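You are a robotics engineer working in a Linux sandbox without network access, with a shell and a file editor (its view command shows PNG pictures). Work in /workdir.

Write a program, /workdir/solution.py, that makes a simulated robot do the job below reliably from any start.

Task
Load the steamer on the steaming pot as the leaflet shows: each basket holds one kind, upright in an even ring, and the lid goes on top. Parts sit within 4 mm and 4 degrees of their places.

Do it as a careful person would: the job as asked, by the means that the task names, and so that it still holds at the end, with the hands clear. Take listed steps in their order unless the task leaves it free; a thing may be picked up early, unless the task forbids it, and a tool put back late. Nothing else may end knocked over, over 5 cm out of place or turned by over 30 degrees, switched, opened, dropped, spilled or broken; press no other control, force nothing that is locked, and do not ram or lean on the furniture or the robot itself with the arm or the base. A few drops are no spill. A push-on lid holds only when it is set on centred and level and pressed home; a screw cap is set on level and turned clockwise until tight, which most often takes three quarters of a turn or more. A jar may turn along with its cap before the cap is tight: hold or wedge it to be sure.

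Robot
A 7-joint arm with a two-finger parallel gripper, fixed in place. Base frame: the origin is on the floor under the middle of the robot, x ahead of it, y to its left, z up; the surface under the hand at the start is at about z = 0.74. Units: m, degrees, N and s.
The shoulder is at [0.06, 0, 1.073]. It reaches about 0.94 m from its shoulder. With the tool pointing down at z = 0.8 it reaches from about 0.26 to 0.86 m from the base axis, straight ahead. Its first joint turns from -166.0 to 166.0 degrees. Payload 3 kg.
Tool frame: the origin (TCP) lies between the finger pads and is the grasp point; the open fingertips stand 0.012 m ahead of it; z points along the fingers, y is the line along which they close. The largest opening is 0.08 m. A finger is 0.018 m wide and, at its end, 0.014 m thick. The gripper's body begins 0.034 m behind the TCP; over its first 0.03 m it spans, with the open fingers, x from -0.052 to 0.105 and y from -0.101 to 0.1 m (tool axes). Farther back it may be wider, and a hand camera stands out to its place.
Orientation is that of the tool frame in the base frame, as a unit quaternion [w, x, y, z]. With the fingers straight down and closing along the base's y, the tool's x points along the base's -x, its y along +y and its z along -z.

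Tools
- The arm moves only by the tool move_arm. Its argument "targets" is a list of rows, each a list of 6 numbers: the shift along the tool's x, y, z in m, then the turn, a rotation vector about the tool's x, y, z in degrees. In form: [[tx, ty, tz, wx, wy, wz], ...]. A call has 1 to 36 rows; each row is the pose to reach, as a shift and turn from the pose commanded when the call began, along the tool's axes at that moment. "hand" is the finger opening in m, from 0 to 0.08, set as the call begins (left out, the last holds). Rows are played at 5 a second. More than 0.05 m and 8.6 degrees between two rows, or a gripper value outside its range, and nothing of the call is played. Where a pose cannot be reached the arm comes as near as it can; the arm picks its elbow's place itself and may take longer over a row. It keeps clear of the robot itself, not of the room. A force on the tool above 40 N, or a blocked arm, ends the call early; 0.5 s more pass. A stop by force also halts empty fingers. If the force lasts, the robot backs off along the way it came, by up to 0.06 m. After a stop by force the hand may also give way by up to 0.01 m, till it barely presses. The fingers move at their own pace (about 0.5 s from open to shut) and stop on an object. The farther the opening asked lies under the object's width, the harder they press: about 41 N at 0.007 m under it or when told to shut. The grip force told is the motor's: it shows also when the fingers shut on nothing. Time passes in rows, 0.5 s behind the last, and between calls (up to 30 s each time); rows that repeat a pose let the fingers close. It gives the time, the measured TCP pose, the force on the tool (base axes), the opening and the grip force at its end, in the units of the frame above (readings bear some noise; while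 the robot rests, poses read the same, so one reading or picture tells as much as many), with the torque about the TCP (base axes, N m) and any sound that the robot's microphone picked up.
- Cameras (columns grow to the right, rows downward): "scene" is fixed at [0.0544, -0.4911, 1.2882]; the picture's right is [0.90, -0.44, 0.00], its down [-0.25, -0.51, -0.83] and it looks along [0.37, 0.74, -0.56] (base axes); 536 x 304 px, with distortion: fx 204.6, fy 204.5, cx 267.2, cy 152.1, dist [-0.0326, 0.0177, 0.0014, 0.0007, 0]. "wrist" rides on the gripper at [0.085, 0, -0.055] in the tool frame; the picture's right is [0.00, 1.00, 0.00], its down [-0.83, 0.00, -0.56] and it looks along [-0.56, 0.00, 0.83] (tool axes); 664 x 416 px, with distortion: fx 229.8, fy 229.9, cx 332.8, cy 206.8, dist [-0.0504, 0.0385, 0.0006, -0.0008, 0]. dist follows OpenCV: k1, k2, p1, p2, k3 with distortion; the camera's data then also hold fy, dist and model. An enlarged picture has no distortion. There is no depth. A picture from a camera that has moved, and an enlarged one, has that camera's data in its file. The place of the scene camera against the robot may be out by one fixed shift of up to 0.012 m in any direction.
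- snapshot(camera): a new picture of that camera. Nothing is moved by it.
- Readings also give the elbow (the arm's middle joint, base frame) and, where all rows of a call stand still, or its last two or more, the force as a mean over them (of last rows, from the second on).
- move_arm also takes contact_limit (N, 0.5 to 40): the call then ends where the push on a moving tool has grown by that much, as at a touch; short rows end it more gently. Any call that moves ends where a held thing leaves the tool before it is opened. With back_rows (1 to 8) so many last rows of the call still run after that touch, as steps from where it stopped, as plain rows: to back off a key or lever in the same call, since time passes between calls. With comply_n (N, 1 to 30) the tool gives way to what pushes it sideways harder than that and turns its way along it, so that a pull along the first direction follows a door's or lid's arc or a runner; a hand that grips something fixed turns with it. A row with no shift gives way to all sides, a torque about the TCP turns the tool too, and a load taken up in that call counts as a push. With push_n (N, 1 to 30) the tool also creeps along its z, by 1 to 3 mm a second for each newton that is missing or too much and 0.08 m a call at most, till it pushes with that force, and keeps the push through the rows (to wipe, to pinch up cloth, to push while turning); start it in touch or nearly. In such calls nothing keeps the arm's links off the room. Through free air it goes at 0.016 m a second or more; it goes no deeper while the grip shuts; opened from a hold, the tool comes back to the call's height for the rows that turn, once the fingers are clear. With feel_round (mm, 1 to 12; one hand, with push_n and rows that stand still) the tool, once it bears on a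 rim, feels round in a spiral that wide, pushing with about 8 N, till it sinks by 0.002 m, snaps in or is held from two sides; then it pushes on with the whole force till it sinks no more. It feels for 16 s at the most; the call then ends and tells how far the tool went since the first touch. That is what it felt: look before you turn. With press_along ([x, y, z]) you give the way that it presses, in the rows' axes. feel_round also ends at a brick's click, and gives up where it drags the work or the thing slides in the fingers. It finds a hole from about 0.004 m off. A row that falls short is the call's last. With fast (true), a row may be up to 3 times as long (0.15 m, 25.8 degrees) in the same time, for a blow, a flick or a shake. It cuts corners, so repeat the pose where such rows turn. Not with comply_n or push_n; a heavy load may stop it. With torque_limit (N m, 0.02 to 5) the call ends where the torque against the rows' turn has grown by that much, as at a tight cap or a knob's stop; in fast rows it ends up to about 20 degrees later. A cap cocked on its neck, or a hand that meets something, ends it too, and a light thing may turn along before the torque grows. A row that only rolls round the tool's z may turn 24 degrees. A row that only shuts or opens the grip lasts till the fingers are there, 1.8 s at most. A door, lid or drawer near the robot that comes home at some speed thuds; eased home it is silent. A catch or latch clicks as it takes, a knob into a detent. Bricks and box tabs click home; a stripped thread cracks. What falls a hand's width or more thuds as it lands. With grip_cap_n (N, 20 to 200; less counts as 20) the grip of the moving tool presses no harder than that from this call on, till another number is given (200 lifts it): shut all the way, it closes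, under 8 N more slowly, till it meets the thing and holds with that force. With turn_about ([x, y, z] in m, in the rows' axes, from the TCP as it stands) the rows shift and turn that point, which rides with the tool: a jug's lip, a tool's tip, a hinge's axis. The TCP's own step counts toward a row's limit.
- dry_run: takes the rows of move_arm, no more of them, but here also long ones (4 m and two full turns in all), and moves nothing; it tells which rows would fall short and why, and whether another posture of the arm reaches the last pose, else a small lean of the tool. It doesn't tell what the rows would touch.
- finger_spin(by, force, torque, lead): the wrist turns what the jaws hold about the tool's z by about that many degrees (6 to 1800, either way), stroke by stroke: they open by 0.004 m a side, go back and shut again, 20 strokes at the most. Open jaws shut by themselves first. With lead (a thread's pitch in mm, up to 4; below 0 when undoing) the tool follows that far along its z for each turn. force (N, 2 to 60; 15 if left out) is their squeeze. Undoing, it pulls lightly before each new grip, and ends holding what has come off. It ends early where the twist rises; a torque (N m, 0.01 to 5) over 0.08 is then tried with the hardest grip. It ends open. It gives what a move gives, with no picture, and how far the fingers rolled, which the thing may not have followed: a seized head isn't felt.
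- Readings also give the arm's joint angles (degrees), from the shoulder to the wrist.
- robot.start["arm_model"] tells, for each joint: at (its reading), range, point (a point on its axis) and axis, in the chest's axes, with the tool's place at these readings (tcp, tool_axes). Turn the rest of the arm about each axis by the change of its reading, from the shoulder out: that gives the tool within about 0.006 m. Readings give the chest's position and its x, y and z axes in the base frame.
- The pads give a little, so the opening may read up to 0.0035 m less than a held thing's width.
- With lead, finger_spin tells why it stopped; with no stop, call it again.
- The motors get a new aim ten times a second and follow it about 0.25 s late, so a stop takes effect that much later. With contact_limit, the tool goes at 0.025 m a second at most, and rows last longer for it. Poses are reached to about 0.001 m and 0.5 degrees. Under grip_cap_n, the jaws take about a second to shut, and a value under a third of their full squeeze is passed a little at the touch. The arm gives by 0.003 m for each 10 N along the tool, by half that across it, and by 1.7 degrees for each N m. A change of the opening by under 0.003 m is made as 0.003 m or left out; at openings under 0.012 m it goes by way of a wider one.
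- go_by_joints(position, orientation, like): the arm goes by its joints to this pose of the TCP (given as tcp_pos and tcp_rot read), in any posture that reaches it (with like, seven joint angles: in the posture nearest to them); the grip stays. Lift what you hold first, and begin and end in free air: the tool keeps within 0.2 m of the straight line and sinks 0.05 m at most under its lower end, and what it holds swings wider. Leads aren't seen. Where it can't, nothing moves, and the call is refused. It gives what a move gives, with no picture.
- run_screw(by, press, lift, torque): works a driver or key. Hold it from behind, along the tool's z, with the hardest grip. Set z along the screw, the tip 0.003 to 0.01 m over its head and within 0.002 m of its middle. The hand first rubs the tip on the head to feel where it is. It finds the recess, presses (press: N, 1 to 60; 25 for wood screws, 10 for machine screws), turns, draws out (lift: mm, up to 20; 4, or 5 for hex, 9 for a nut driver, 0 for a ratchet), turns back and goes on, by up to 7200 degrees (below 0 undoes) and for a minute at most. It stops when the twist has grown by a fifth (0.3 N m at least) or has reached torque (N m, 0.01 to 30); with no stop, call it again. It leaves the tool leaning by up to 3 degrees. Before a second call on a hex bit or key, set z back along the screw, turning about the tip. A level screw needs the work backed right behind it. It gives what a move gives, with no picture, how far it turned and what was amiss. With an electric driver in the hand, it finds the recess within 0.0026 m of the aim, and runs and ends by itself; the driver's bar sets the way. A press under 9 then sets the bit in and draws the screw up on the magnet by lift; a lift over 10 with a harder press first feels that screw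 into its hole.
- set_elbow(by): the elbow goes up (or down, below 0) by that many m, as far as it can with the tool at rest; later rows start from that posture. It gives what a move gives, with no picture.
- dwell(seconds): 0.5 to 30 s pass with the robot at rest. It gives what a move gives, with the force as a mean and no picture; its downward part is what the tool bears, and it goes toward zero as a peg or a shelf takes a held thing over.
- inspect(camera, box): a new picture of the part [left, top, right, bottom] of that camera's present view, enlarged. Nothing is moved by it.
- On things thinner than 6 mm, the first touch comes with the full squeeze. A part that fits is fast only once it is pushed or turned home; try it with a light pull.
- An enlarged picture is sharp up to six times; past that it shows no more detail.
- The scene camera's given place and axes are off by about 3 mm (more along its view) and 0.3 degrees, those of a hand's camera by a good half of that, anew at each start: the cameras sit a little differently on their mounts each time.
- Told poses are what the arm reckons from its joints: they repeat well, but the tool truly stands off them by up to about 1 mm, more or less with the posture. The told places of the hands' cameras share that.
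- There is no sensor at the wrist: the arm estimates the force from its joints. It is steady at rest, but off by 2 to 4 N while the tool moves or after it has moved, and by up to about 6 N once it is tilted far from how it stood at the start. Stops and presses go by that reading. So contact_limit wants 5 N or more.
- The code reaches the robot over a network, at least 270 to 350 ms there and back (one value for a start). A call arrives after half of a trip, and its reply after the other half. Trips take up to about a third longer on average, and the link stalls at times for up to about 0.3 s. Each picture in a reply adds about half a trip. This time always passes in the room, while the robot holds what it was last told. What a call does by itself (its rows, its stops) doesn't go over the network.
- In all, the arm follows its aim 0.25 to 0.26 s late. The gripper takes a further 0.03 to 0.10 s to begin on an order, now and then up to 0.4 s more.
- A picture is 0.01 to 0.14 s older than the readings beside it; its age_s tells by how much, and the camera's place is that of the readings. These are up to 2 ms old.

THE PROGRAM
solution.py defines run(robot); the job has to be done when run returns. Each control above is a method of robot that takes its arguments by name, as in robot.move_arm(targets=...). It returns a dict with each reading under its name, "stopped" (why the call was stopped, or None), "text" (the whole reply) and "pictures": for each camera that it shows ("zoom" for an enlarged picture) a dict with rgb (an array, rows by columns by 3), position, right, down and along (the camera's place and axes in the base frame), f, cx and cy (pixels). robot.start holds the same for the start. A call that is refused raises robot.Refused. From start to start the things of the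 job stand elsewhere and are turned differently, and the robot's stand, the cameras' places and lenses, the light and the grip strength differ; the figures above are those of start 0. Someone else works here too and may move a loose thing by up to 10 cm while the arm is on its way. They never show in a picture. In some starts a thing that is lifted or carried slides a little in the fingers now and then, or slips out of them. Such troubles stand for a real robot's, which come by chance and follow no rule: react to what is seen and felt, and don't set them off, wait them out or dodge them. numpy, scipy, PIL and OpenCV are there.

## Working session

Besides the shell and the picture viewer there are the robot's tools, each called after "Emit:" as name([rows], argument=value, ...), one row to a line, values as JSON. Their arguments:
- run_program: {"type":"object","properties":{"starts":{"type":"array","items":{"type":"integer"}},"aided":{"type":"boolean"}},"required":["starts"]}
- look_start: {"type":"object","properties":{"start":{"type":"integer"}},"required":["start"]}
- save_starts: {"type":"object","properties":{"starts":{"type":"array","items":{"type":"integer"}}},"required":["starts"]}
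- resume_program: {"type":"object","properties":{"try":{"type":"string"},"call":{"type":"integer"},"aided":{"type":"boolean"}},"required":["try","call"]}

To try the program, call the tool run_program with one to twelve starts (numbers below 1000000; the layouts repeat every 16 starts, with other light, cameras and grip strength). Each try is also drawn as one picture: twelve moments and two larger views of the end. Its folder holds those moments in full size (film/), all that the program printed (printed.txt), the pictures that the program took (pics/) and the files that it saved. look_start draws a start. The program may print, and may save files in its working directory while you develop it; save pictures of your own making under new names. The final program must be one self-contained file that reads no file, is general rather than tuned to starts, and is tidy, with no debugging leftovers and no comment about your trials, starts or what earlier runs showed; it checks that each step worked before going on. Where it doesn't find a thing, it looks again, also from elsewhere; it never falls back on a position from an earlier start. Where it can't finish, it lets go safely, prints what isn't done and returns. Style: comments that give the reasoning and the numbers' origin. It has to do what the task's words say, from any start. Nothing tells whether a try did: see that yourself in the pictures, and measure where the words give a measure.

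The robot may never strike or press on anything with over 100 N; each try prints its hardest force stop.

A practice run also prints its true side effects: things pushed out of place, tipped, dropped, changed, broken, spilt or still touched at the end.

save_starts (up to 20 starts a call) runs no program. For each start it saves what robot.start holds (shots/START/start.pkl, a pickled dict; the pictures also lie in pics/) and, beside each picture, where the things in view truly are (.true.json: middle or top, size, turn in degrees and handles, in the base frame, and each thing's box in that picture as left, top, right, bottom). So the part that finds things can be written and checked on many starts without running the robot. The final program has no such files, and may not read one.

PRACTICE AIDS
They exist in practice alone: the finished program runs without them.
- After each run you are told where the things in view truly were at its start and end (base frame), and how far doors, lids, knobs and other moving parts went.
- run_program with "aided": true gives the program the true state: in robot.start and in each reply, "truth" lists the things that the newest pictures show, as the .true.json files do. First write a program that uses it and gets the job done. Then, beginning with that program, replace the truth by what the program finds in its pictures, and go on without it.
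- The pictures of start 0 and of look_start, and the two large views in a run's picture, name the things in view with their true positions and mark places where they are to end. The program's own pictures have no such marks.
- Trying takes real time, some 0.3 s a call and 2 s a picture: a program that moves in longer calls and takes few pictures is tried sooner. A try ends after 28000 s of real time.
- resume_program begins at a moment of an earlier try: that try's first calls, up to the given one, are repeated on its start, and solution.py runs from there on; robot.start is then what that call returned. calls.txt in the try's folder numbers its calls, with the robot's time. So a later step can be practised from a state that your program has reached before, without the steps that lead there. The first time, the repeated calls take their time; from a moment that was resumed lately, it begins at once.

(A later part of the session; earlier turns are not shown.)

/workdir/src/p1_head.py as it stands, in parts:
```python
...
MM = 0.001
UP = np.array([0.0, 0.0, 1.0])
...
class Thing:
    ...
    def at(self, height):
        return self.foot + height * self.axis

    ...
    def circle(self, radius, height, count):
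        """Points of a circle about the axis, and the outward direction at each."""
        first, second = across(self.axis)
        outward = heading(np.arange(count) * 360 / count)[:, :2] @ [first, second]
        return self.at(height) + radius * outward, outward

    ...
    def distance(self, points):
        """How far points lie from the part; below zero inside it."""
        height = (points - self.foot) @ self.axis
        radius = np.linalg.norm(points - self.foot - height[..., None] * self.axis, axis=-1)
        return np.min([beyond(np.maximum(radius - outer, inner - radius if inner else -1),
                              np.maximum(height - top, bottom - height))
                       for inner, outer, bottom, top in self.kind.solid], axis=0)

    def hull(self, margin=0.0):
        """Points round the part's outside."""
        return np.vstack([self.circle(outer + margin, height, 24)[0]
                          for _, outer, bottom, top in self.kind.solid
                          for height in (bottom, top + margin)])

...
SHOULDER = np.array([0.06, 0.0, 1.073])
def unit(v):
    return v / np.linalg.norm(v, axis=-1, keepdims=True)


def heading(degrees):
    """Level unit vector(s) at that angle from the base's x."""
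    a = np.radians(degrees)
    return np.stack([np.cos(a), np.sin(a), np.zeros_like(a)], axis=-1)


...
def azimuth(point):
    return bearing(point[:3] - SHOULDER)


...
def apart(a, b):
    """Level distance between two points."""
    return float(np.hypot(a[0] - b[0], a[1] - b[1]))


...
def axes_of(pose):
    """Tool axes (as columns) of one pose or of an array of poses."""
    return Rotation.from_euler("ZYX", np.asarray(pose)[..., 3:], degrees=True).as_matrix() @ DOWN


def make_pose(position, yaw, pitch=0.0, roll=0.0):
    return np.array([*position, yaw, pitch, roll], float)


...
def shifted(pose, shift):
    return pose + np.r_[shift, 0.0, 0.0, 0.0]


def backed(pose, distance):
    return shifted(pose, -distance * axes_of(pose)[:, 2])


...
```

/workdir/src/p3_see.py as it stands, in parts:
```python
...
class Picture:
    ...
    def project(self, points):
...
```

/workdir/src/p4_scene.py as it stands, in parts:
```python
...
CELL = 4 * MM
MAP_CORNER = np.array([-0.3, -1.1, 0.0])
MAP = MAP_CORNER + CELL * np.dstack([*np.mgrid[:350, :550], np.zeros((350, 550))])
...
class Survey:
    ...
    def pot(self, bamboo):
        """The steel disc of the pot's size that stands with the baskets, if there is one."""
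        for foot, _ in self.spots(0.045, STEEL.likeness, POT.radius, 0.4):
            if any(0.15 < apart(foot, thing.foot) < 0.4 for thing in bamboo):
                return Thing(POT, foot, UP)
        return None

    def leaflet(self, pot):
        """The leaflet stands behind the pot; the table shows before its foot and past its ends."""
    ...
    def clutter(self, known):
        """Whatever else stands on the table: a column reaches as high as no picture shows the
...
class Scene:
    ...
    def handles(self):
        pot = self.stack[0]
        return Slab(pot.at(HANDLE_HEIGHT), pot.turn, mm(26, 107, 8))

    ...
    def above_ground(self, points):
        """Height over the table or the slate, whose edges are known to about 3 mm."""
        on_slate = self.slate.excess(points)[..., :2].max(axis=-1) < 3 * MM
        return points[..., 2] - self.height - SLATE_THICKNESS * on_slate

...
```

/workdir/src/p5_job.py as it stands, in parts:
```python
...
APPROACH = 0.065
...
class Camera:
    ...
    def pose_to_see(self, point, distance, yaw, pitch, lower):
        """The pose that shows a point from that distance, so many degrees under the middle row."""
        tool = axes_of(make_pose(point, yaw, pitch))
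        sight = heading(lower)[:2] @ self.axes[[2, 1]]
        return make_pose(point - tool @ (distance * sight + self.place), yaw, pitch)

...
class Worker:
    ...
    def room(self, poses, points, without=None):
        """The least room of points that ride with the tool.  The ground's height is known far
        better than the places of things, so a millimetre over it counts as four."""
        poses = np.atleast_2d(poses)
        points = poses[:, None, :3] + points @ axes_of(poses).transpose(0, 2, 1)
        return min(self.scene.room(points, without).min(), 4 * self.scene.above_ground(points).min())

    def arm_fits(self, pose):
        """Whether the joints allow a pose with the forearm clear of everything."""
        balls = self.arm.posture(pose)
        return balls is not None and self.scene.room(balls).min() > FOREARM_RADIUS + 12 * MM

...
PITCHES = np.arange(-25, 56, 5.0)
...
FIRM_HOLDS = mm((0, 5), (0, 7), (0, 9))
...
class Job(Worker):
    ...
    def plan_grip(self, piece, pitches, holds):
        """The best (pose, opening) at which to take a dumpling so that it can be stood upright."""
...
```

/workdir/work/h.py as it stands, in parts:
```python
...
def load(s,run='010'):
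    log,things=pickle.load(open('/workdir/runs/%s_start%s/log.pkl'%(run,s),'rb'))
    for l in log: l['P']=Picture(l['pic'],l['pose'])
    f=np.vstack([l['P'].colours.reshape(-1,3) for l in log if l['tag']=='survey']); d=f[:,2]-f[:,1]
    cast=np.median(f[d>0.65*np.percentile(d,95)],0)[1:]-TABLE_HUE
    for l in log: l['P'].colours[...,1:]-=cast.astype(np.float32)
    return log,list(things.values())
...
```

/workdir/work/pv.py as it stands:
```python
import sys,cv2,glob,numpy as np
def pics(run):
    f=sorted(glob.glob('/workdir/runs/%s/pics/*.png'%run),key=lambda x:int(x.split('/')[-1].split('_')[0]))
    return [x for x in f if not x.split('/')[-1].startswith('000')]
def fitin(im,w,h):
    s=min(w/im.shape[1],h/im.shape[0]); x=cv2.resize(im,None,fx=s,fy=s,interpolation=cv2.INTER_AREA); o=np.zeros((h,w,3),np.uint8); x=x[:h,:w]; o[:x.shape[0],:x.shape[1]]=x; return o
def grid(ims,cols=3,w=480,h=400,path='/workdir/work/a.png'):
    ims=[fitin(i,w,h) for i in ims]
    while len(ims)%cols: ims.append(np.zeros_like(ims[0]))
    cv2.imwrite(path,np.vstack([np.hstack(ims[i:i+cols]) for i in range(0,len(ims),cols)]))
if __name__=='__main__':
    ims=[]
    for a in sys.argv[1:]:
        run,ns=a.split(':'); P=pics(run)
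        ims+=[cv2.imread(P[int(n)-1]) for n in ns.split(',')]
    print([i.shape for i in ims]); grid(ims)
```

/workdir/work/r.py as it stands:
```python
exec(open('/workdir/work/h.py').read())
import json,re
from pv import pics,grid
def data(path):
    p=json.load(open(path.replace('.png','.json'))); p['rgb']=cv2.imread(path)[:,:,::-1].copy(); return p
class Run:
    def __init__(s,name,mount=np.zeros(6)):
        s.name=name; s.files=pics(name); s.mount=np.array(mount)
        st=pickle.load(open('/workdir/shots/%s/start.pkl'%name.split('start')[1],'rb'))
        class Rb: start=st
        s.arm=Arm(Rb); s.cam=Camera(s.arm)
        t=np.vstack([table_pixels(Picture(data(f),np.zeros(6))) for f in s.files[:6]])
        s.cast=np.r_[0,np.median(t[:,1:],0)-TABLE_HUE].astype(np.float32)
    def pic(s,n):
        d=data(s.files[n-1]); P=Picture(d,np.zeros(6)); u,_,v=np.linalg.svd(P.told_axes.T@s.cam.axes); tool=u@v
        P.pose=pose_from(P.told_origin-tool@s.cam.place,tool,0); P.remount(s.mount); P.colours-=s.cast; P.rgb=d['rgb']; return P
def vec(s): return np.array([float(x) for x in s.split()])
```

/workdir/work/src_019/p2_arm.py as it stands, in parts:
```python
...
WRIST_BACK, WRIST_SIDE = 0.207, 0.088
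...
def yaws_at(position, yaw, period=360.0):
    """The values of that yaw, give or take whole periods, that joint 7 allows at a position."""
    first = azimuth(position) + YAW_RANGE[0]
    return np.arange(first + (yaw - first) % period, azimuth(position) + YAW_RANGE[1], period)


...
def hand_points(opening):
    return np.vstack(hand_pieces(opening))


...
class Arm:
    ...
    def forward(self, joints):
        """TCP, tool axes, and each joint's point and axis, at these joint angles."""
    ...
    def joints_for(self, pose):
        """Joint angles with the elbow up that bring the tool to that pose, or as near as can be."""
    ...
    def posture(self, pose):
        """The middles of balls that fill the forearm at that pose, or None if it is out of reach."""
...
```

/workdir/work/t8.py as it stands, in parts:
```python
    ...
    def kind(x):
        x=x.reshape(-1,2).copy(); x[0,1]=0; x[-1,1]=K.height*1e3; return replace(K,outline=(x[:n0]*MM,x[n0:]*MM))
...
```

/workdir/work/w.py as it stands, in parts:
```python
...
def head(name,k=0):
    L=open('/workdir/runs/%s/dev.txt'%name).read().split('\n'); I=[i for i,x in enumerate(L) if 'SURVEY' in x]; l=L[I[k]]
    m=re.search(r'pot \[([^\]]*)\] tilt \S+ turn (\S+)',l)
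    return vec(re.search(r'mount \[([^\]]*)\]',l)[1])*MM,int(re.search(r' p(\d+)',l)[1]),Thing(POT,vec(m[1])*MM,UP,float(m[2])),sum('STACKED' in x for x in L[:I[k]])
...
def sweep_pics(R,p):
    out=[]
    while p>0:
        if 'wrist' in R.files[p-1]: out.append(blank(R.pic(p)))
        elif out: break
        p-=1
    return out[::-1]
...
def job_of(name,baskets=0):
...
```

Emit:
run_program(starts=[10,11], aided=true)

```text
start 10: the program ran to its end; ended at 2244 s after 1027 calls; force stops 0; side effects: none; picture: runs/022_start10/film.png
truly, at the start (base frame, m): steaming pot middle [0.456, 0.479, 0.77], turned -45.0 degrees; bamboo basket middle [0.329, 0.647, 0.768], turned -45.0 degrees; white bun middle [0.607, 0.304, 0.766], turned 24.0 degrees; white bun middle [0.505, 0.181, 0.766], turned 64.0 degrees; white bun middle [0.386, 0.176, 0.756], turned -12.0 degrees; white bun middle [0.459, 0.118, 0.756], turned -160.0 degrees; bamboo basket middle [0.241, 0.843, 0.768], turned 117.0 degrees; round green dumpling middle [0.785, 0.474, 0.754], turned -43.0 degrees; round green dumpling middle [0.408, 0.241, 0.76], turned 171.0 degrees; round green dumpling middle [0.548, 0.069, 0.754], turned 29.0 degrees; round green dumpling middle [0.301, 0.318, 0.754], turned 66.0 degrees; bamboo basket middle [0.198, 0.51, 0.768], turned 33.0 degrees; open yellow dumpling middle [0.794, 0.22, 0.755], turned -133.0 degrees; open yellow dumpling middle [0.671, 0.204, 0.765], turned 152.0 degrees; open yellow dumpling middle [0.332, 0.377, 0.755], turned 130.0 degrees; open yellow dumpling middle [0.741, 0.132, 0.755], turned 82.0 degrees
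truly, at the end (base frame, m): steaming pot middle [0.456, 0.479, 0.77], turned -45.0 degrees; bamboo basket middle [0.455, 0.48, 0.82], turned -46.0 degrees; bamboo basket middle [0.241, 0.843, 0.768], turned 117.0 degrees; round green dumpling middle [0.785, 0.474, 0.754], turned -43.0 degrees; round green dumpling middle [0.363, 0.524, 0.755], turned -87.0 degrees; round green dumpling middle [0.455, 0.521, 0.867], turned 95.0 degrees; round green dumpling middle [0.497, 0.48, 0.867], turned -30.0 degrees; bamboo basket middle [0.456, 0.48, 0.868], turned -45.0 degrees; open yellow dumpling middle [0.794, 0.22, 0.755], turned -133.0 degrees; open yellow dumpling middle [0.671, 0.204, 0.765], turned 152.0 degrees; open yellow dumpling middle [0.332, 0.377, 0.755], turned 130.0 degrees; open yellow dumpling middle [0.741, 0.132, 0.755], turned 82.0 degrees; open yellow dumpling middle [0.576, 0.135, 0.765], turned -157.0 degrees; bamboo lid middle [0.057, 0.662, 0.769], turned -47.0 degrees; leaflet middle [0.592, 0.689, 0.873], turned -47.0 degrees
At the ring of 4 white buns: staged drop of white bun; looking again.
At basket 2: staged drop of basket; looking again.
At the ring of 4 green dumplings: staged drop of green dumpling; looking again.
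At the ring of 4 green dumplings: no green dumpling is to be had; looking again.
At the ring of 4 green dumplings: no green dumpling is to be had; looking again.
At the ring of 4 green dumplings: no green dumpling is to be had; looking again.
At the ring of 4 green dumplings: no green dumpling is to be had; looking again.
At the ring of 4 green dumplings: no green dumpling is to be had; looking again.
At the ring of 4 green dumplings: no green dumpling is to be had; looking again.
At the ring of 4 green dumplings: no green dumpling is to be had; looking again.
At the ring of 4 green dumplings: no green dumpling is to be had; looking again.
At the ring of 4 green dumplings: no green dumpling is to be had; looking again.
At the ring of 4 green dumplings: no green dumpling is to be had; looking again.
At the ring of 4 green dumplings: no green dumpling is to be had; looking again.
At the ring of 4 green dumplings: no green dumpling is to be had; looking again.
At the ring of 4 green dumplings: no green dumpling is to be had; looking again.
Not done: the ring of 4 green dumplings, basket 3, the ring of 5 yellow dumplings, the lid.
real 1938

start 11: the program ran to its end; ended at 2419 s after 1135 calls; force stops 0; side effects: none; picture: runs/022_start11/film.png
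truly, at the start (base frame, m): steaming pot middle [0.465, 0.346, 0.77], turned -42.0 degrees; bamboo basket middle [0.369, 0.533, 0.768], turned -47.0 degrees; white bun middle [0.787, 0.053, 0.756], turned -165.0 degrees; white bun middle [0.687, 0.116, 0.766], turned -88.0 degrees; white bun middle [0.569, 0.13, 0.766], turned -9.0 degrees; white bun middle [0.655, 0.038, 0.766], turned -8.0 degrees; bamboo basket middle [0.29, 0.743, 0.768], turned 69.0 degrees; round green dumpling middle [0.823, 0.315, 0.754], turned -84.0 degrees; round green dumpling middle [0.343, 0.235, 0.754], turned 103.0 degrees; round green dumpling middle [0.81, 0.126, 0.759], turned 179.0 degrees; round green dumpling middle [0.68, 0.252, 0.764], turned 145.0 degrees; bamboo basket middle [0.231, 0.413, 0.768], turned 42.0 degrees; open yellow dumpling middle [0.75, 0.299, 0.755], turned -56.0 degrees; open yellow dumpling middle [0.708, -0.051, 0.755], turned 179.0 degrees; open yellow dumpling middle [0.396, 0.181, 0.755], turned 5.0 degrees; open yellow dumpling middle [0.536, -0.006, 0.755], turned 131.0 degrees
truly, at the end (base frame, m): steaming pot middle [0.465, 0.346, 0.77], turned -42.0 degrees; bamboo basket middle [0.465, 0.347, 0.82], turned -42.0 degrees; white bun middle [0.506, 0.348, 0.82], turned 177.0 degrees; white bun middle [0.467, 0.306, 0.82], turned 16.0 degrees; bamboo basket middle [0.29, 0.743, 0.768], turned 69.0 degrees; round green dumpling middle [0.463, 0.387, 0.867], turned -136.0 degrees; round green dumpling middle [0.426, 0.344, 0.867], turned 28.0 degrees; round green dumpling middle [0.507, 0.35, 0.867], turned 176.0 degrees; round green dumpling middle [0.371, 0.385, 0.755], turned 165.0 degrees; bamboo basket middle [0.466, 0.347, 0.868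], turned -41.0 degrees; open yellow dumpling middle [0.733, 0.188, 0.765], turned -59.0 degrees; open yellow dumpling middle [0.708, -0.051, 0.755], turned 179.0 degrees; open yellow dumpling middle [0.396, 0.181, 0.755], turned 5.0 degrees; open yellow dumpling middle [0.536, -0.006, 0.755], turned 131.0 degrees; open yellow dumpling middle [0.512, 0.141, 0.765], turned 113.0 degrees; bamboo lid middle [0.112, 0.579, 0.769], turned -32.0 degrees
At the ring of 4 white buns: staged drop of white bun; looking again.
At basket 2: staged drop of basket; looking again.
At the ring of 4 green dumplings: staged drop of green dumpling; looking again.
At the ring of 4 green dumplings: no green dumpling is to be had; looking again.
At the ring of 4 green dumplings: no green dumpling is to be had; looking again.
At the ring of 4 green dumplings: no green dumpling is to be had; looking again.
At the ring of 4 green dumplings: no green dumpling is to be had; looking again.
At the ring of 4 green dumplings: no green dumpling is to be had; looking again.
At the ring of 4 green dumplings: no green dumpling is to be had; looking again.
At the ring of 4 green dumplings: no green dumpling is to be had; looking again.
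At the ring of 4 green dumplings: no green dumpling is to be had; looking again.
At the ring of 4 green dumplings: no green dumpling is to be had; looking again.
At the ring of 4 green dumplings: no green dumpling is to be had; looking again.
At the ring of 4 green dumplings: no green dumpling is to be had; looking again.
At the ring of 4 green dumplings: no green dumpling is to be had; looking again.
At the ring of 4 green dumplings: no green dumpling is to be had; looking again.
Not done: the ring of 4 green dumplings, basket 3, the ring of 5 yellow dumplings, the lid.
real 2054
```

```bash
cd /workdir && for s in 10 11; do echo "== $s"; grep -A1 -E "SURVEY" runs/022_start$s/dev.txt | grep -v SURVEY | grep -oE "g\([^ ]*|^--" | tr '\n' ' ' | sed 's/--/\n/g' | sed -n 3,8p; echo; python3 work/odd.py 022_start$s | head -32 | cut -c1-170; grep -E "STAGED" runs/022_start$s/dev.txt | cut -c1-170 | head -16; done
```

```text
== 10
 g(412,244)0.79 g(780,468)0.78 g(300,320)0.70 g(548,68)0.70 
 g(780,468)0.75 g(360,524)0.74 g(300,320)0.69 g(548,68)0.69 
 g(360,524)0.76 g(780,468)0.76 
 g(780,468)0.76 g(360,524)0.73 
 g(780,468)0.75 g(360,524)0.74 
 g(360,520)0.77 g(780,468)0.76 

 140.0 c79 p30 held: mid [-3. 75.7 17.9] axis [-0.1 0.5 -57.3] basket [454. 476.8 819.9] tilt 0.2 ag 0.97 F 34.0 | err [0.1 -1.3 -2.1] tt 0
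 190.0 c107 p38 SOUND "ow: [0.1261, 0.162, 1.3489]\njoints allow a the tool's z of: [170.0, -230.0]\nchest position: [0.0, 0.0001, 1.0729]\nchest axes: [[1.0, 0.0, 0.0], 
 192.7 c108 p38 SETBACK staged drop of white bun ag 1.00
 291.7 c159 p58 took [385.5 176.1 755.5 16.1 0. 0. ] open 56 gap 37.3 F 2.0 Fs [0.1, 14.0, 1.9] mid [-0.6 0. 1.3]
 337.1 c184 p66 took [458.5 117.7 755.4 43.4 0. 0. ] open 56 gap 37.2 F 1.5 Fs [1.2, 6.6, 1.5] mid [0.2 -0. 2.2]
 412.0 c224 p78 SETBACK the white bun cannot be seen from close by ag 0.72
 454.0 c245 p86 held: mid [-2. 0. 5.4] axis [-0.8 0.2 -57.3] white [455.1 440.4 870.2] tilt 0.9 ag 1.00 F 1.6 | err [-0. -2.4 0.2] tt 0
 485.7 c260 p90 RING [-0.3 1.9 0.5] t0 [0.3 -0.1 0.4] t0 [-0.2 -0.1 0.2] t0 [-0.7 -0. 0.2] t0
 516.4 c275 p94 SETBACK staged drop of basket ag 0.97
 580.8 c309 p109 measure basket [461.3 492.4 844.1] tilt 8.7 ag 0.91 | err [0.4 -0.4 -1.2] tt 9
 631.2 c339 p119 measure green [415.4 247.6 748.9] tilt 46.1 ag 1.00 | err [-0.3 -0.5 -1.1] tt 44
 682.2 c366 p125 SOUND "w: [0.1722, 0.1429, 1.3438]\njoints allow a the tool's z of: [270.0, -120.0]\nchest position: [0.0, 0.0001, 1.0729]\nchest axes: [[1.0, 0.0, 0.0],
 684.8 c367 p125 SETBACK staged drop of green dumpling ag 1.00
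 758.3 c404 p141 SETBACK the green dumpling cannot be seen from close by ag 0.97
 774.4 c410 p143 SETBACK the green dumpling leaves the hand no room ag 0.98
 894.4 c468 p161 SETBACK the green dumpling cannot be seen from close by ag 0.95
 908.5 c473 p163 SETBACK the green dumpling leaves the hand no room ag 1.00
 930.0 c478 p165 SETBACK no green dumpling is to be had ag 0.97
1009.7 c516 p181 fit_lying ag 0.53 green [455.2 520.6 850.4] tilt 0.1
1026.9 c522 p183 SETBACK the green dumpling leaves the hand no room ag 0.98
1026.9 c522 p183 SETBACK the green dumpling cannot be seen from close by ag 0.98
1049.3 c527 p185 SETBACK no green dumpling is to be had ag 0.97
1119.9 c562 p200 SETBACK the green dumpling cannot be seen from close by ag 0.65
1136.7 c568 p202 SETBACK the green dumpling leaves the hand no room ag 0.98
1158.2 c572 p204 SETBACK no green dumpling is to be had ag 0.97
1233.3 c609 p220 SETBACK the green dumpling cannot be seen from close by ag 0.72
1250.4 c615 p222 SETBACK the green dumpling leaves the hand no room ag 0.96
1270.5 c619 p224 SETBACK no green dumpling is to be had ag 0.99
1357.6 c658 p241 SETBACK the green dumpling leaves the hand no room ag 1.00
1357.6 c658 p241 SETBACK the green dumpling cannot be seen from close by ag 1.00
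1379.3 c663 p243 SETBACK no green dumpling is to be had ag 0.95
1450.3 c698 p258 SETBACK the green dumpling cannot be seen from close by ag 0.65
 186.5 c105 p38 STAGED ('white bun', 'spare')
 190.0 c106 p38 STAGED DROP white  [215.7 512.9 844.1] tilt 0.2 turn 41.9
 509.4 c272 p94 STAGED ('basket', 'drop_look')
 513.7 c273 p94 STAGED DROP basket [461.9 496.8 869.6] tilt 0.3 turn -45.5
 676.4 c364 p125 STAGED ('green dumpling', 'beside', 200)
 682.2 c365 p125 STAGED DROP green  [363.3 523.6 917.7] tilt 0.5 turn 95.9
== 11
 g(680,252)0.91 g(804,128)0.80 g(816,312)0.74 g(344,236)0.71 
 g(804,128)0.80 g(368,388)0.75 g(816,312)0.74 g(344,236)0.73 
 g(368,388)0.73 
 g(372,388)0.73 
 g(368,388)0.76 
 g(368,388)0.71 

 209.2 c116 p38 SOUND "\nelbow: [0.1181, 0.109, 1.375]\njoints allow a the tool's z of: [140.0, -190.0]\nchest position: [0.0, -0.0, 1.073]\nchest axes: [[1.0, 0.0, 0.0],
 211.5 c117 p38 SETBACK staged drop of white bun ag 0.99
 347.5 c189 p66 took [686.9 115.4 765.2 52.7 0. 0. ] open 56 gap 36.0 F 4.5 Fs [5.4, 5.3] mid [-0. 0. 1.8]
 412.3 c223 p78 SETBACK the white bun cannot be seen from close by ag 0.74
 540.6 c292 p96 SETBACK staged drop of basket ag 0.82
 607.9 c326 p111 measure basket [460.5 367.9 845.5] tilt 9.0 ag 0.86 | err [0.3 -0.4 -1.8] tt 9
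 674.4 c366 p123 SOUND "7]\nelbow: [0.13, 0.0688, 1.384]\njoints allow a the tool's z of: [250.0, -80.0]\nchest position: [0.0, -0.0, 1.073]\nchest axes: [[1.0, 0.0, 0.0]
 677.0 c367 p123 SETBACK staged drop of green dumpling ag 1.00
 758.7 c409 p141 measure green [804.5 130.5 745.6] tilt 30.5 ag 1.00 | err [0.3 -0.1 -0.9] tt 28
 844.0 c456 p153 SETBACK the green dumpling leaves the hand no room ag 0.97
 926.7 c493 p163 held: mid [-0.4 -0. 4.5] axis [-0.4 0.1 -57.3] green [462.2 387.8 916.3] tilt 0.4 ag 1.00 F 1.8 | err [-0.9 -0.1 -2.2] tt 0
1030.6 c547 p179 SETBACK the green dumpling leaves the hand no room ag 1.00
1058.8 c552 p181 SETBACK no green dumpling is to be had ag 0.95
1144.6 c594 p199 SETBACK the green dumpling leaves the hand no room ag 1.00
1170.5 c598 p201 SETBACK no green dumpling is to be had ag 0.97
1266.8 c647 p222 SETBACK the green dumpling leaves the hand no room ag 1.00
1291.2 c651 p224 SETBACK no green dumpling is to be had ag 0.98
1379.2 c693 p242 SETBACK the green dumpling leaves the hand no room ag 1.00
1403.9 c697 p244 SETBACK no green dumpling is to be had ag 0.97
1493.8 c741 p263 SETBACK the green dumpling leaves the hand no room ag 0.95
1516.8 c745 p265 SETBACK no green dumpling is to be had ag 0.95
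1602.3 c787 p283 SETBACK the green dumpling leaves the hand no room ag 0.98
1625.6 c791 p285 SETBACK no green dumpling is to be had ag 0.97
1727.5 c842 p307 SETBACK the green dumpling leaves the hand no room ag 1.00
1750.0 c846 p309 SETBACK no green dumpling is to be had ag 0.97
1839.1 c890 p328 SETBACK the green dumpling leaves the hand no room ag 0.98
1861.3 c894 p330 SETBACK no green dumpling is to be had ag 0.96
1946.0 c936 p348 SETBACK the green dumpling leaves the hand no room ag 1.00
1969.7 c940 p350 SETBACK no green dumpling is to be had ag 0.97
2065.0 c987 p370 SETBACK the green dumpling leaves the hand no room ag 1.00
2088.6 c991 p372 SETBACK no green dumpling is to be had ag 0.97
2177.5 c1035 p391 SETBACK the green dumpling leaves the hand no room ag 0.98
 200.4 c111 p38 STAGED ('white bun', 'spare')
 209.2 c115 p38 STAGED DROP white  [252.1 412.5 843.7] tilt 0.6 turn 102.9
 532.5 c288 p96 STAGED ('basket', 'drop_look')
 538.1 c290 p96 STAGED DROP basket [461.8 368.6 868.1] tilt 0.3 turn -41.2
 669.0 c363 p123 STAGED ('green dumpling', 'beside', 200)
 674.4 c365 p123 STAGED DROP green  [371.2 385.  918.3] tilt 0.2 turn 19.0
```

```bash
cd /workdir && cat > work/t27.py <<'EOF'
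exec(open('/workdir/work/w.py').read())
j,R=job_of('022_start10',2); sc=j.scene; pot=sc.stack[0]; j.arm.pose=make_pose(pot.foot+[0,0,.3],azimuth(pot.foot)+40); j.arm.opening=.06
p=min(sc.loose,key=lambda t:apart(t.foot,(.785,.474))); print(p.kind.name,p.foot,sc.leaflet,sc.leaflet.distance(p.middle),azimuth(p.foot),apart(p.foot,SHOULDER))
pts=hand_points(.06)
for v in ((0.175, 0, 10), (0.175, 20, 10), (0.23, 0, 0), (0.23, 25, 5), (0.3, 20, 0),(.175,40,10),(.175,40,-15),(.2,30,-20),(.25,45,-10),(.25,0,-25)):
    out=[]
    for yaw in yaws_at(p.foot,azimuth(p.foot),30):
        pose=j.camera.pose_to_see(p.middle,v[0],yaw,v[1],v[2])
        out.append('%s%.0f'%('F' if j.arm_fits(pose) else 'r' if j.arm.posture(pose) is not None else '-',j.room(pose,pts)*1e3))
    print(v,' '.join(out))
print(yaws_at(p.foot,azimuth(p.foot),30)-azimuth(p.foot))
print(j.plan_grip(p,PITCHES,FIRM_HOLDS))
EOF
python3 work/t27.py; python3 work/pv.py 022_start10:3,4,9,10,142,143
```

```text
green dumpling [0.78 0.47 0.74] Leaflet(foot=array([0.52, 0.63, 0.74]), facing=np.float64(42.74873242998187)) 0.07923442728471566 33.02386755579664 0.8587339518151125
(0.175, 0, 10) --50 --11 --33 --16 -26 -51 -52 -52 -10 --19
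(0.175, 20, 10) --17 -13 --12 --21 --5 --2 -6 -3 --22 --21
(0.23, 0, 0) --20 --18 --15 -22 -56 -64 -72 -62 -15 --18
(0.23, 25, 5) -13 -37 --4 --17 -9 -0 -1 --12 F-20 F-0
(0.3, 20, 0) -47 -24 -1 -17 -39 -41 -37 -18 --2 -23
(0.175, 40, 10) -41 -38 -15 --18 --46 --50 --38 --48 r-36 r-3
(0.175, 40, -15) -80 -80 -63 --6 --67 --76 --78 r-71 r-6 r34
(0.2, 30, -20) -80 -80 -64 --5 --67 --73 --66 F-50 F14 F54
(0.25, 45, -10) -80 -80 -77 --2 --66 --71 --67 F-34 F37 F51
(0.25, 0, -25) -27 -53 -15 --14 -9 --2 -9 --18 -3 -50
[-90. -60. -30.   0.  30.  60.  90. 120. 150. 180.]
None
[(416, 664, 3), (416, 664, 3), (416, 664, 3), (416, 664, 3), (415, 664, 3), (415, 664, 3)]
```

View /workdir/work/a.png

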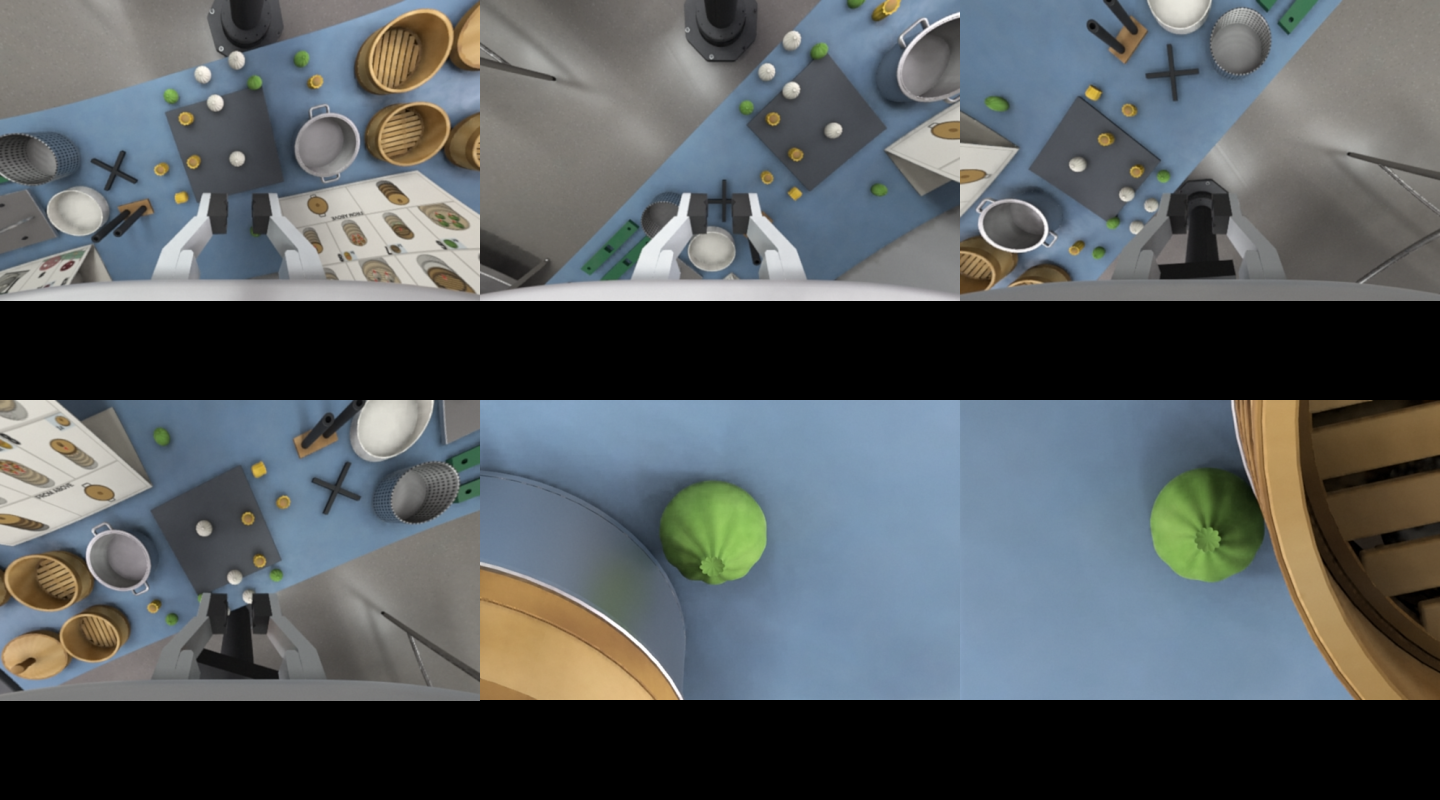

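```bash
cd /workdir && cat > work/t28.py <<'EOF'
exec(open('/workdir/work/w.py').read())
def table(j,p,yaws,pitches,hold=.005,op=.052):
    sc=j.scene; pts=hand_points(op)
    print('yaw-az  ',*['%12d'%x for x in pitches])
    for dy in yaws:
        out=[]
        for pitch in pitches:
            pose=backed(make_pose(p.at(p.kind.waist),azimuth(p.foot)+dy,pitch),hold); way=np.array([backed(pose,s*APPROACH) for s in (0,.4,1)])
            W=way[:,None,:3]+pts@axes_of(way).transpose(0,2,1)
            d={'C':sc.clutter.distance(W).min(),'L':sc.leaflet.distance(W).min(),'G':4*sc.above_ground(W).min(),'H':sc.handles().distance(W).min()}
            for t in sc.stack+sc.loose:
                if t is not p: k='S' if t in sc.stack else t.kind.name[0]; d[k]=min(d.get(k,9),t.distance(W).min())
            k=min(d,key=d.get); J=j.arm.joints_for(pose); wr=np.linalg.norm(j.arm.forward(J)[2][5]-SHOULDER)
            out.append('%12s'%('%s%s%.0f/%.0f'%(''.join('F' if j.arm_fits(q) else 'r' if j.arm.posture(q) is not None else '-' for q in way[::2]),k,d[k]*1e3,wr*1e3)))
        print('%8d'%dy,*out)
if __name__=='__main__':
    j,R=job_of('022_start10',2); sc=j.scene; pot=sc.stack[0]; j.arm.pose=make_pose(pot.foot+[0,0,.3],azimuth(pot.foot)+40); j.arm.opening=.06
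    p=min(sc.loose,key=lambda t:apart(t.foot,(.785,.474))); p.foot[:2]=.785,.474
    table(j,p,range(140,221,10),(20,30,35,40,45,50,55))
    table(j,p,range(-30,31,15),(-15,-20,-25,-30))
    g=sc.clutter.gaps; im=np.zeros((*g.shape[:2],3),np.uint8); im[...,0]=sc.table*80; im[...,2]=np.clip((g==0).sum(2)*12+60*(g[...,0]==0),0,255)
    for t in sc.loose+[pot]: cv2.circle(im,tuple(int(v) for v in ((t.foot-MAP_CORNER)[:2]/CELL)[::-1]),int(t.kind.radius/CELL),(0,255,0),1)
    im[np.abs(sc.leaflet.distance(MAP+.75*UP))<.003]=255
    cv2.imwrite('/workdir/work/a.png',cv2.resize(im[::-1,::-1],None,fx=2.4,fy=2.4,interpolation=0))
EOF
python3 work/t28.py
```

```text
yaw-az             20           30           35           40           45           50           55
     140   --L-41/718   -rL-47/719   -rL-53/719   -rL-53/716   -rL-56/714   -rL-60/713   rrL-63/712
     150   -FL-39/712   -rL-44/718   -rL-46/712   rrL-49/709   rrL-52/708   rrL-53/707   rrL-55/707
     160   -FL-37/718   -rL-40/712   rrL-42/707   rrL-44/704   rrL-44/704   rFL-45/706   rFL-46/708
     170   -FL-33/718   rrL-36/709   rrL-37/703   rrL-38/700   rrL-38/697   rrL-38/697   rrG-40/703
     180   -FL-30/718   rrL-31/708   rrL-31/701   rrL-32/697   rrL-32/695   rrL-32/695   rrG-40/697
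     190   -FL-25/718   r-L-25/709   --L-25/703   --L-25/700   -rL-25/697   rrL-25/697   rrG-40/703
     200   --L-24/718   --L-23/712   --L-22/707   --L-21/704   --L-21/704   --L-20/706   --G-40/708
     210   --L-20/712   --L-18/718   --L-16/712   --L-13/709   --L-10/707   --G-18/707   --G-40/707
     220   --L-11/718    --L-5/719    --G-3/719    --G-4/716    --G-5/714   --G-18/712   --G-40/712
yaw-az            -15          -20          -25          -30
     -30   --L-36/716   -FL-39/712   -rL-42/719   -rL-44/718
     -15   --L-34/715   -FL-35/717   -rL-37/718   rrL-37/711
       0   --L-29/719   -FL-30/718   -FL-30/717   rrL-31/708
      15   --L-25/715   -FL-25/718   -FL-25/718   rFL-24/711
      30   --L-22/716   -FL-20/712   -FL-19/719   -FG-19/718
```

View /workdir/work/a.png

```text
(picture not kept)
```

```bash
cd /workdir && ls shots | tr '\n' ' '; ls shots/10 shots/10/pics; python3 - <<'EOF'
import json,glob,numpy as np
for s in range(16):
    T={}
    for f in glob.glob('/workdir/shots/%d/**/*.true.json'%s,recursive=True):
        d=json.load(open(f)); d=d if isinstance(d,list) else d.get('things',d)
        for t in d: T[(t['name'],tuple(np.round(t['centre'],3)))]=t
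    L=[t for t in T.values() if t['name']=='leaflet']
    if s==10: print(L)
    D=[t for t in T.values() if 'bun' in t['name'] or 'dumpling' in t['name']]
    out=[]
    for t in D:
        c=np.array(t['centre']); r=np.hypot(c[0]-.06,c[1]); extra=''
        if L:
            a=np.radians(L[0]['yaw']); d=c-L[0]['centre']; right=d[0]*np.cos(a)+d[1]*np.sin(a); back=-d[0]*np.sin(a)+d[1]*np.cos(a)
            extra=' R%.0f B%.0f'%(right*1e3,back*1e3)
            nearL=abs(right)<.34 and back>-.19
        else: nearL=False
        if r>.79 or nearL or r<.3: out.append('%s r%.0f%s'%(t['name'].split()[-2][0],r*1e3,extra))
    print(s,len(D),len(L),' | '.join(out))
EOF
```

```text
0 1 10 11 12 13 14 15 16 17 18 19 2 20 21 22 23 24 25 26 27 28 29 3 30 31 32 33 34 35 4 5 6 7 8 9 shots/10:
pics
start.pkl

shots/10/pics:
000_scene.json
000_scene.png
000_scene.true.json
000_wrist.json
000_wrist.png
000_wrist.true.json
0 12 0 w r817
1 12 0 w r276
2 12 0 
3 12 0 g r815 | g r841
4 12 0 w r297 | y r290
5 12 0 
6 12 0 w r817 | g r857
7 12 0 w r827 | w r795
8 12 0 g r859 | g r815
9 12 0 
[]
10 12 0 g r866
11 12 0 g r825
12 12 0 w r833
13 12 0 
14 12 0 
15 12 0 g r822
```

```bash
cd /workdir && grep -rl leaflet --include=*.json . | head -5; ls runs/022_start10 | head; python3 - <<'EOF'
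import pickle,glob
for s in (10,0,3,6):
    try:
        log,things=pickle.load(open('/workdir/runs/010_start%d/log.pkl'%s,'rb'))
        for t in things.values():
            if t['name']=='leaflet' or 'board' in t['name']: print(s,t)
    except Exception as e: print(s,e)
EOF
cat > /tmp/l.py <<'EOF'
exec(open('/workdir/work/w.py').read())
j,R=job_of('022_start10',2); L=j.scene.leaflet; print(L.foot*1e3,L.facing)
mount,p,pot,_=head('022_start10'); P=sweep_pics(R,p); ims=[]
for k in (3,8,9):
    q=R.pic(k+1); im=np.ascontiguousarray(q.rgb); s=3; im=cv2.resize(im,None,fx=s,fy=s,interpolation=cv2.INTER_CUBIC)
    for pt in q.project(L.hull()): cv2.circle(im,tuple(int((v+.5)*s) for v in pt),4,(255,0,0),-1)
    c=((q.project(L.foot+.215*heading(L.facing-90)+.05*UP+.05*heading(L.facing))+.5)*s).astype(int); x=int(np.clip(c[0]-330,0,im.shape[1]-660)); y=int(np.clip(c[1]-330,0,im.shape[0]-660))
    ims.append(im[y:y+660,x:x+660,::-1])
cv2.imwrite('/workdir/work/a.png',np.hstack(ims))
EOF
python3 /tmp/l.py
```

```text
calls.txt
dev.txt
film
film.png
pics
printed.txt
solution.py
[519.96 628.31 739.5 ] 42.74873242998187
```

View /workdir/work/a.png

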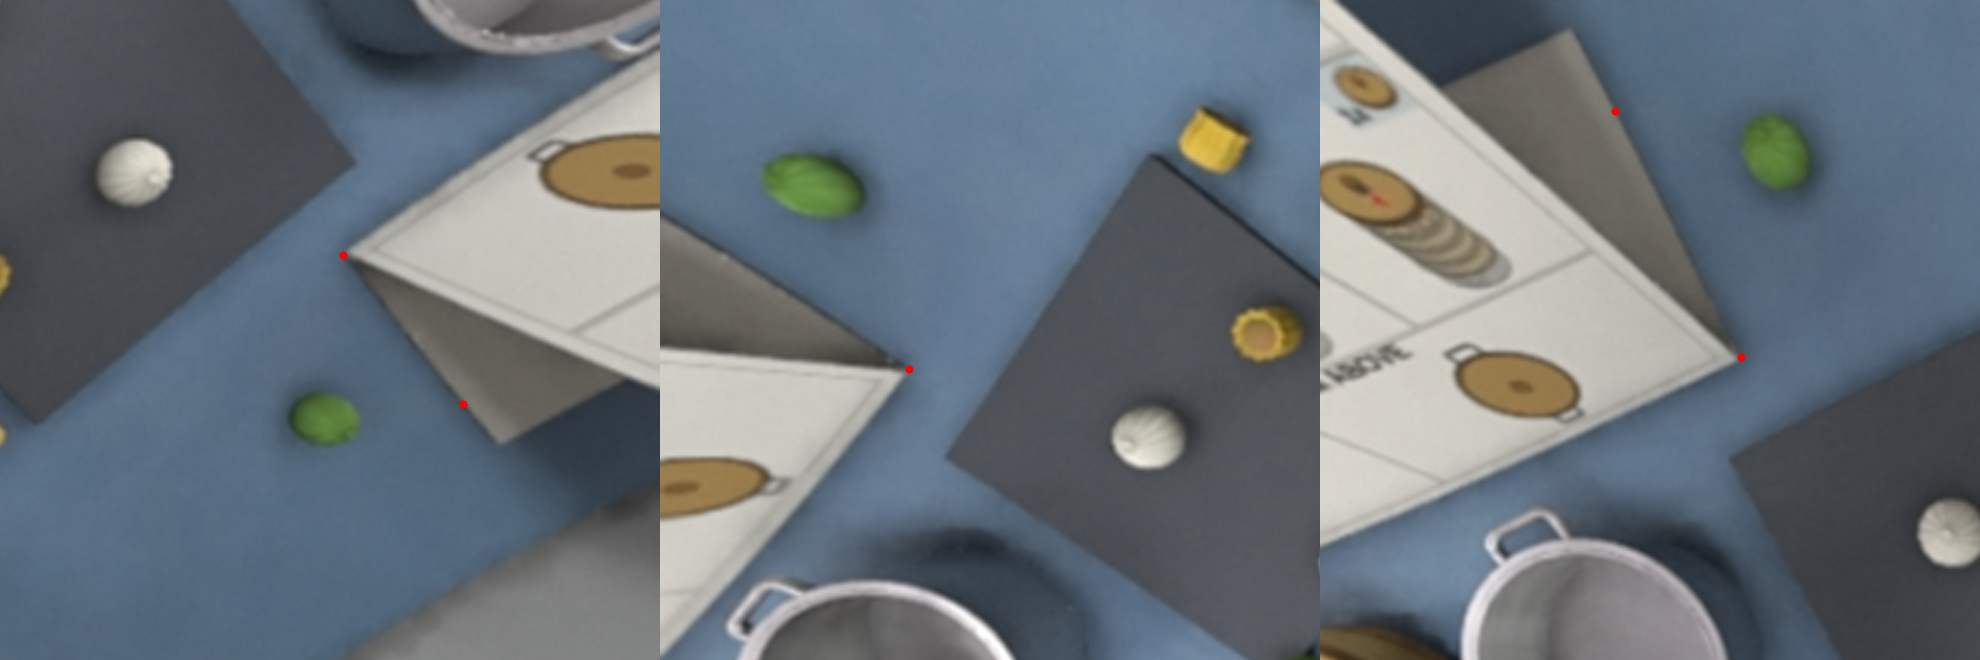

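```bash
cd /workdir && cat > work/t29.py <<'EOF'
exec(open('/workdir/work/w.py').read())
import sys
from scipy.optimize import differential_evolution
j,R=job_of('022_start10',2); sc=j.scene; pot=sc.stack[0]; j.arm.pose=make_pose(pot.foot+[0,0,.3],azimuth(pot.foot)+40); j.arm.opening=.06
p=min(sc.loose,key=lambda t:apart(t.foot,(.785,.474))); p.foot[:2]=.785,.474
def build(x):
    yaw,pitch,roll,hx,hy,hz=x
    pose=make_pose(p.at(p.kind.waist),azimuth(p.foot)+yaw,pitch,roll); op=round(.038+.006+2*abs(hy)*MM,3)
    return shifted(pose,-axes_of(pose)@(np.array([hx,hy,hz])*MM)),op
def parts(x):
    pose,op=build(x); way=np.array([backed(pose,s*APPROACH) for s in (0,.4,1)]); pts=hand_points(op)
    W=way[:,None,:3]+pts@axes_of(way).transpose(0,2,1)
    outward=heading(azimuth(pose)); f=axes_of(pose)[:,2]; w=pose[:3]-WRIST_BACK*f; d=w-SHOULDER; side=unit(d-(d@f)*f); wr=np.linalg.norm(w-WRIST_SIDE*side-SHOULDER)
    return sc.room(W,p).min(),4*sc.above_ground(W).min(),.715-wr
for name,b in (('camera near',[(-10,90),(-40,10),(-25,25)]),('camera far',[(130,200),(10,60),(-25,25)]),('other',[(-92,-10),(-40,40),(-25,25)]),('side',[(90,130),(-40,40),(-25,25)])):
  for hb in ([(-5,5),(-18,18),(3,10)],[(-9,9),(-18,18),(3,13)]):
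    r=differential_evolution(lambda x:-min(parts(x)),b+hb,maxiter=60,popsize=10,seed=0,tol=1e-3,polish=False)
    pose,op=build(r.x); B=j.arm.posture(pose)
    print(name,r.x,'op',op,np.array(parts(r.x))*1e3,'J',j.arm.joints_for(pose).round(),'forearm',None if B is None else sc.room(B).min(),flush=True)
EOF
timeout 550 python3 work/t29.py
```

```text
camera near [ 43.41 -28.11  -1.13  -4.43 -17.61  10.  ] op 0.079 [3.33 3.37 3.32] J [ 31.  79.   1.  43.  28.  40. -64.] forearm None
camera near [ 56.26 -29.62  -8.58   8.5  -17.65  13.  ] op 0.079 [6.47 6.52 6.57] J [ 31.  78.   1.  46.  32.  37. -78.] forearm 0.08
camera far [199.95  48.24  -5.68  -4.92 -17.98   9.94] op 0.08 [ 3.41  3.91 10.67] J [  30.   81.    4.   45.   61.   22. -258.] forearm None
camera far [199.9   50.87 -19.09  -8.98  17.73  12.98] op 0.079 [13.22 13.21 18.03] J [  29.   76.    3.   50.   72.   36. -269.] forearm None
other [-42.28 -16.23  15.5    4.95   0.14   9.99] op 0.044 [-7.53 -7.61 -7.62] J [33. 88.  0. 27.  1. 43. 39.] forearm None
other [-28.12 -19.56  10.58   8.9   17.67  12.92] op 0.079 [-4.64 -4.65 -3.63] J [32. 84.  0. 34.  1. 40. 24.] forearm None
side [127.07  16.86 -15.36  -4.99   0.09  10.  ] op 0.044 [-7.05 -7.03 -7.06] J [  34.   88.   -0.   27.   -5.   43. -126.] forearm None
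side [122.73  17.47 -19.21  -8.99   0.22  13.  ] op 0.044 [ 0.04  0.05 -0.02] J [  33.   81.   -0.   40.   -6.   34. -122.] forearm None
```

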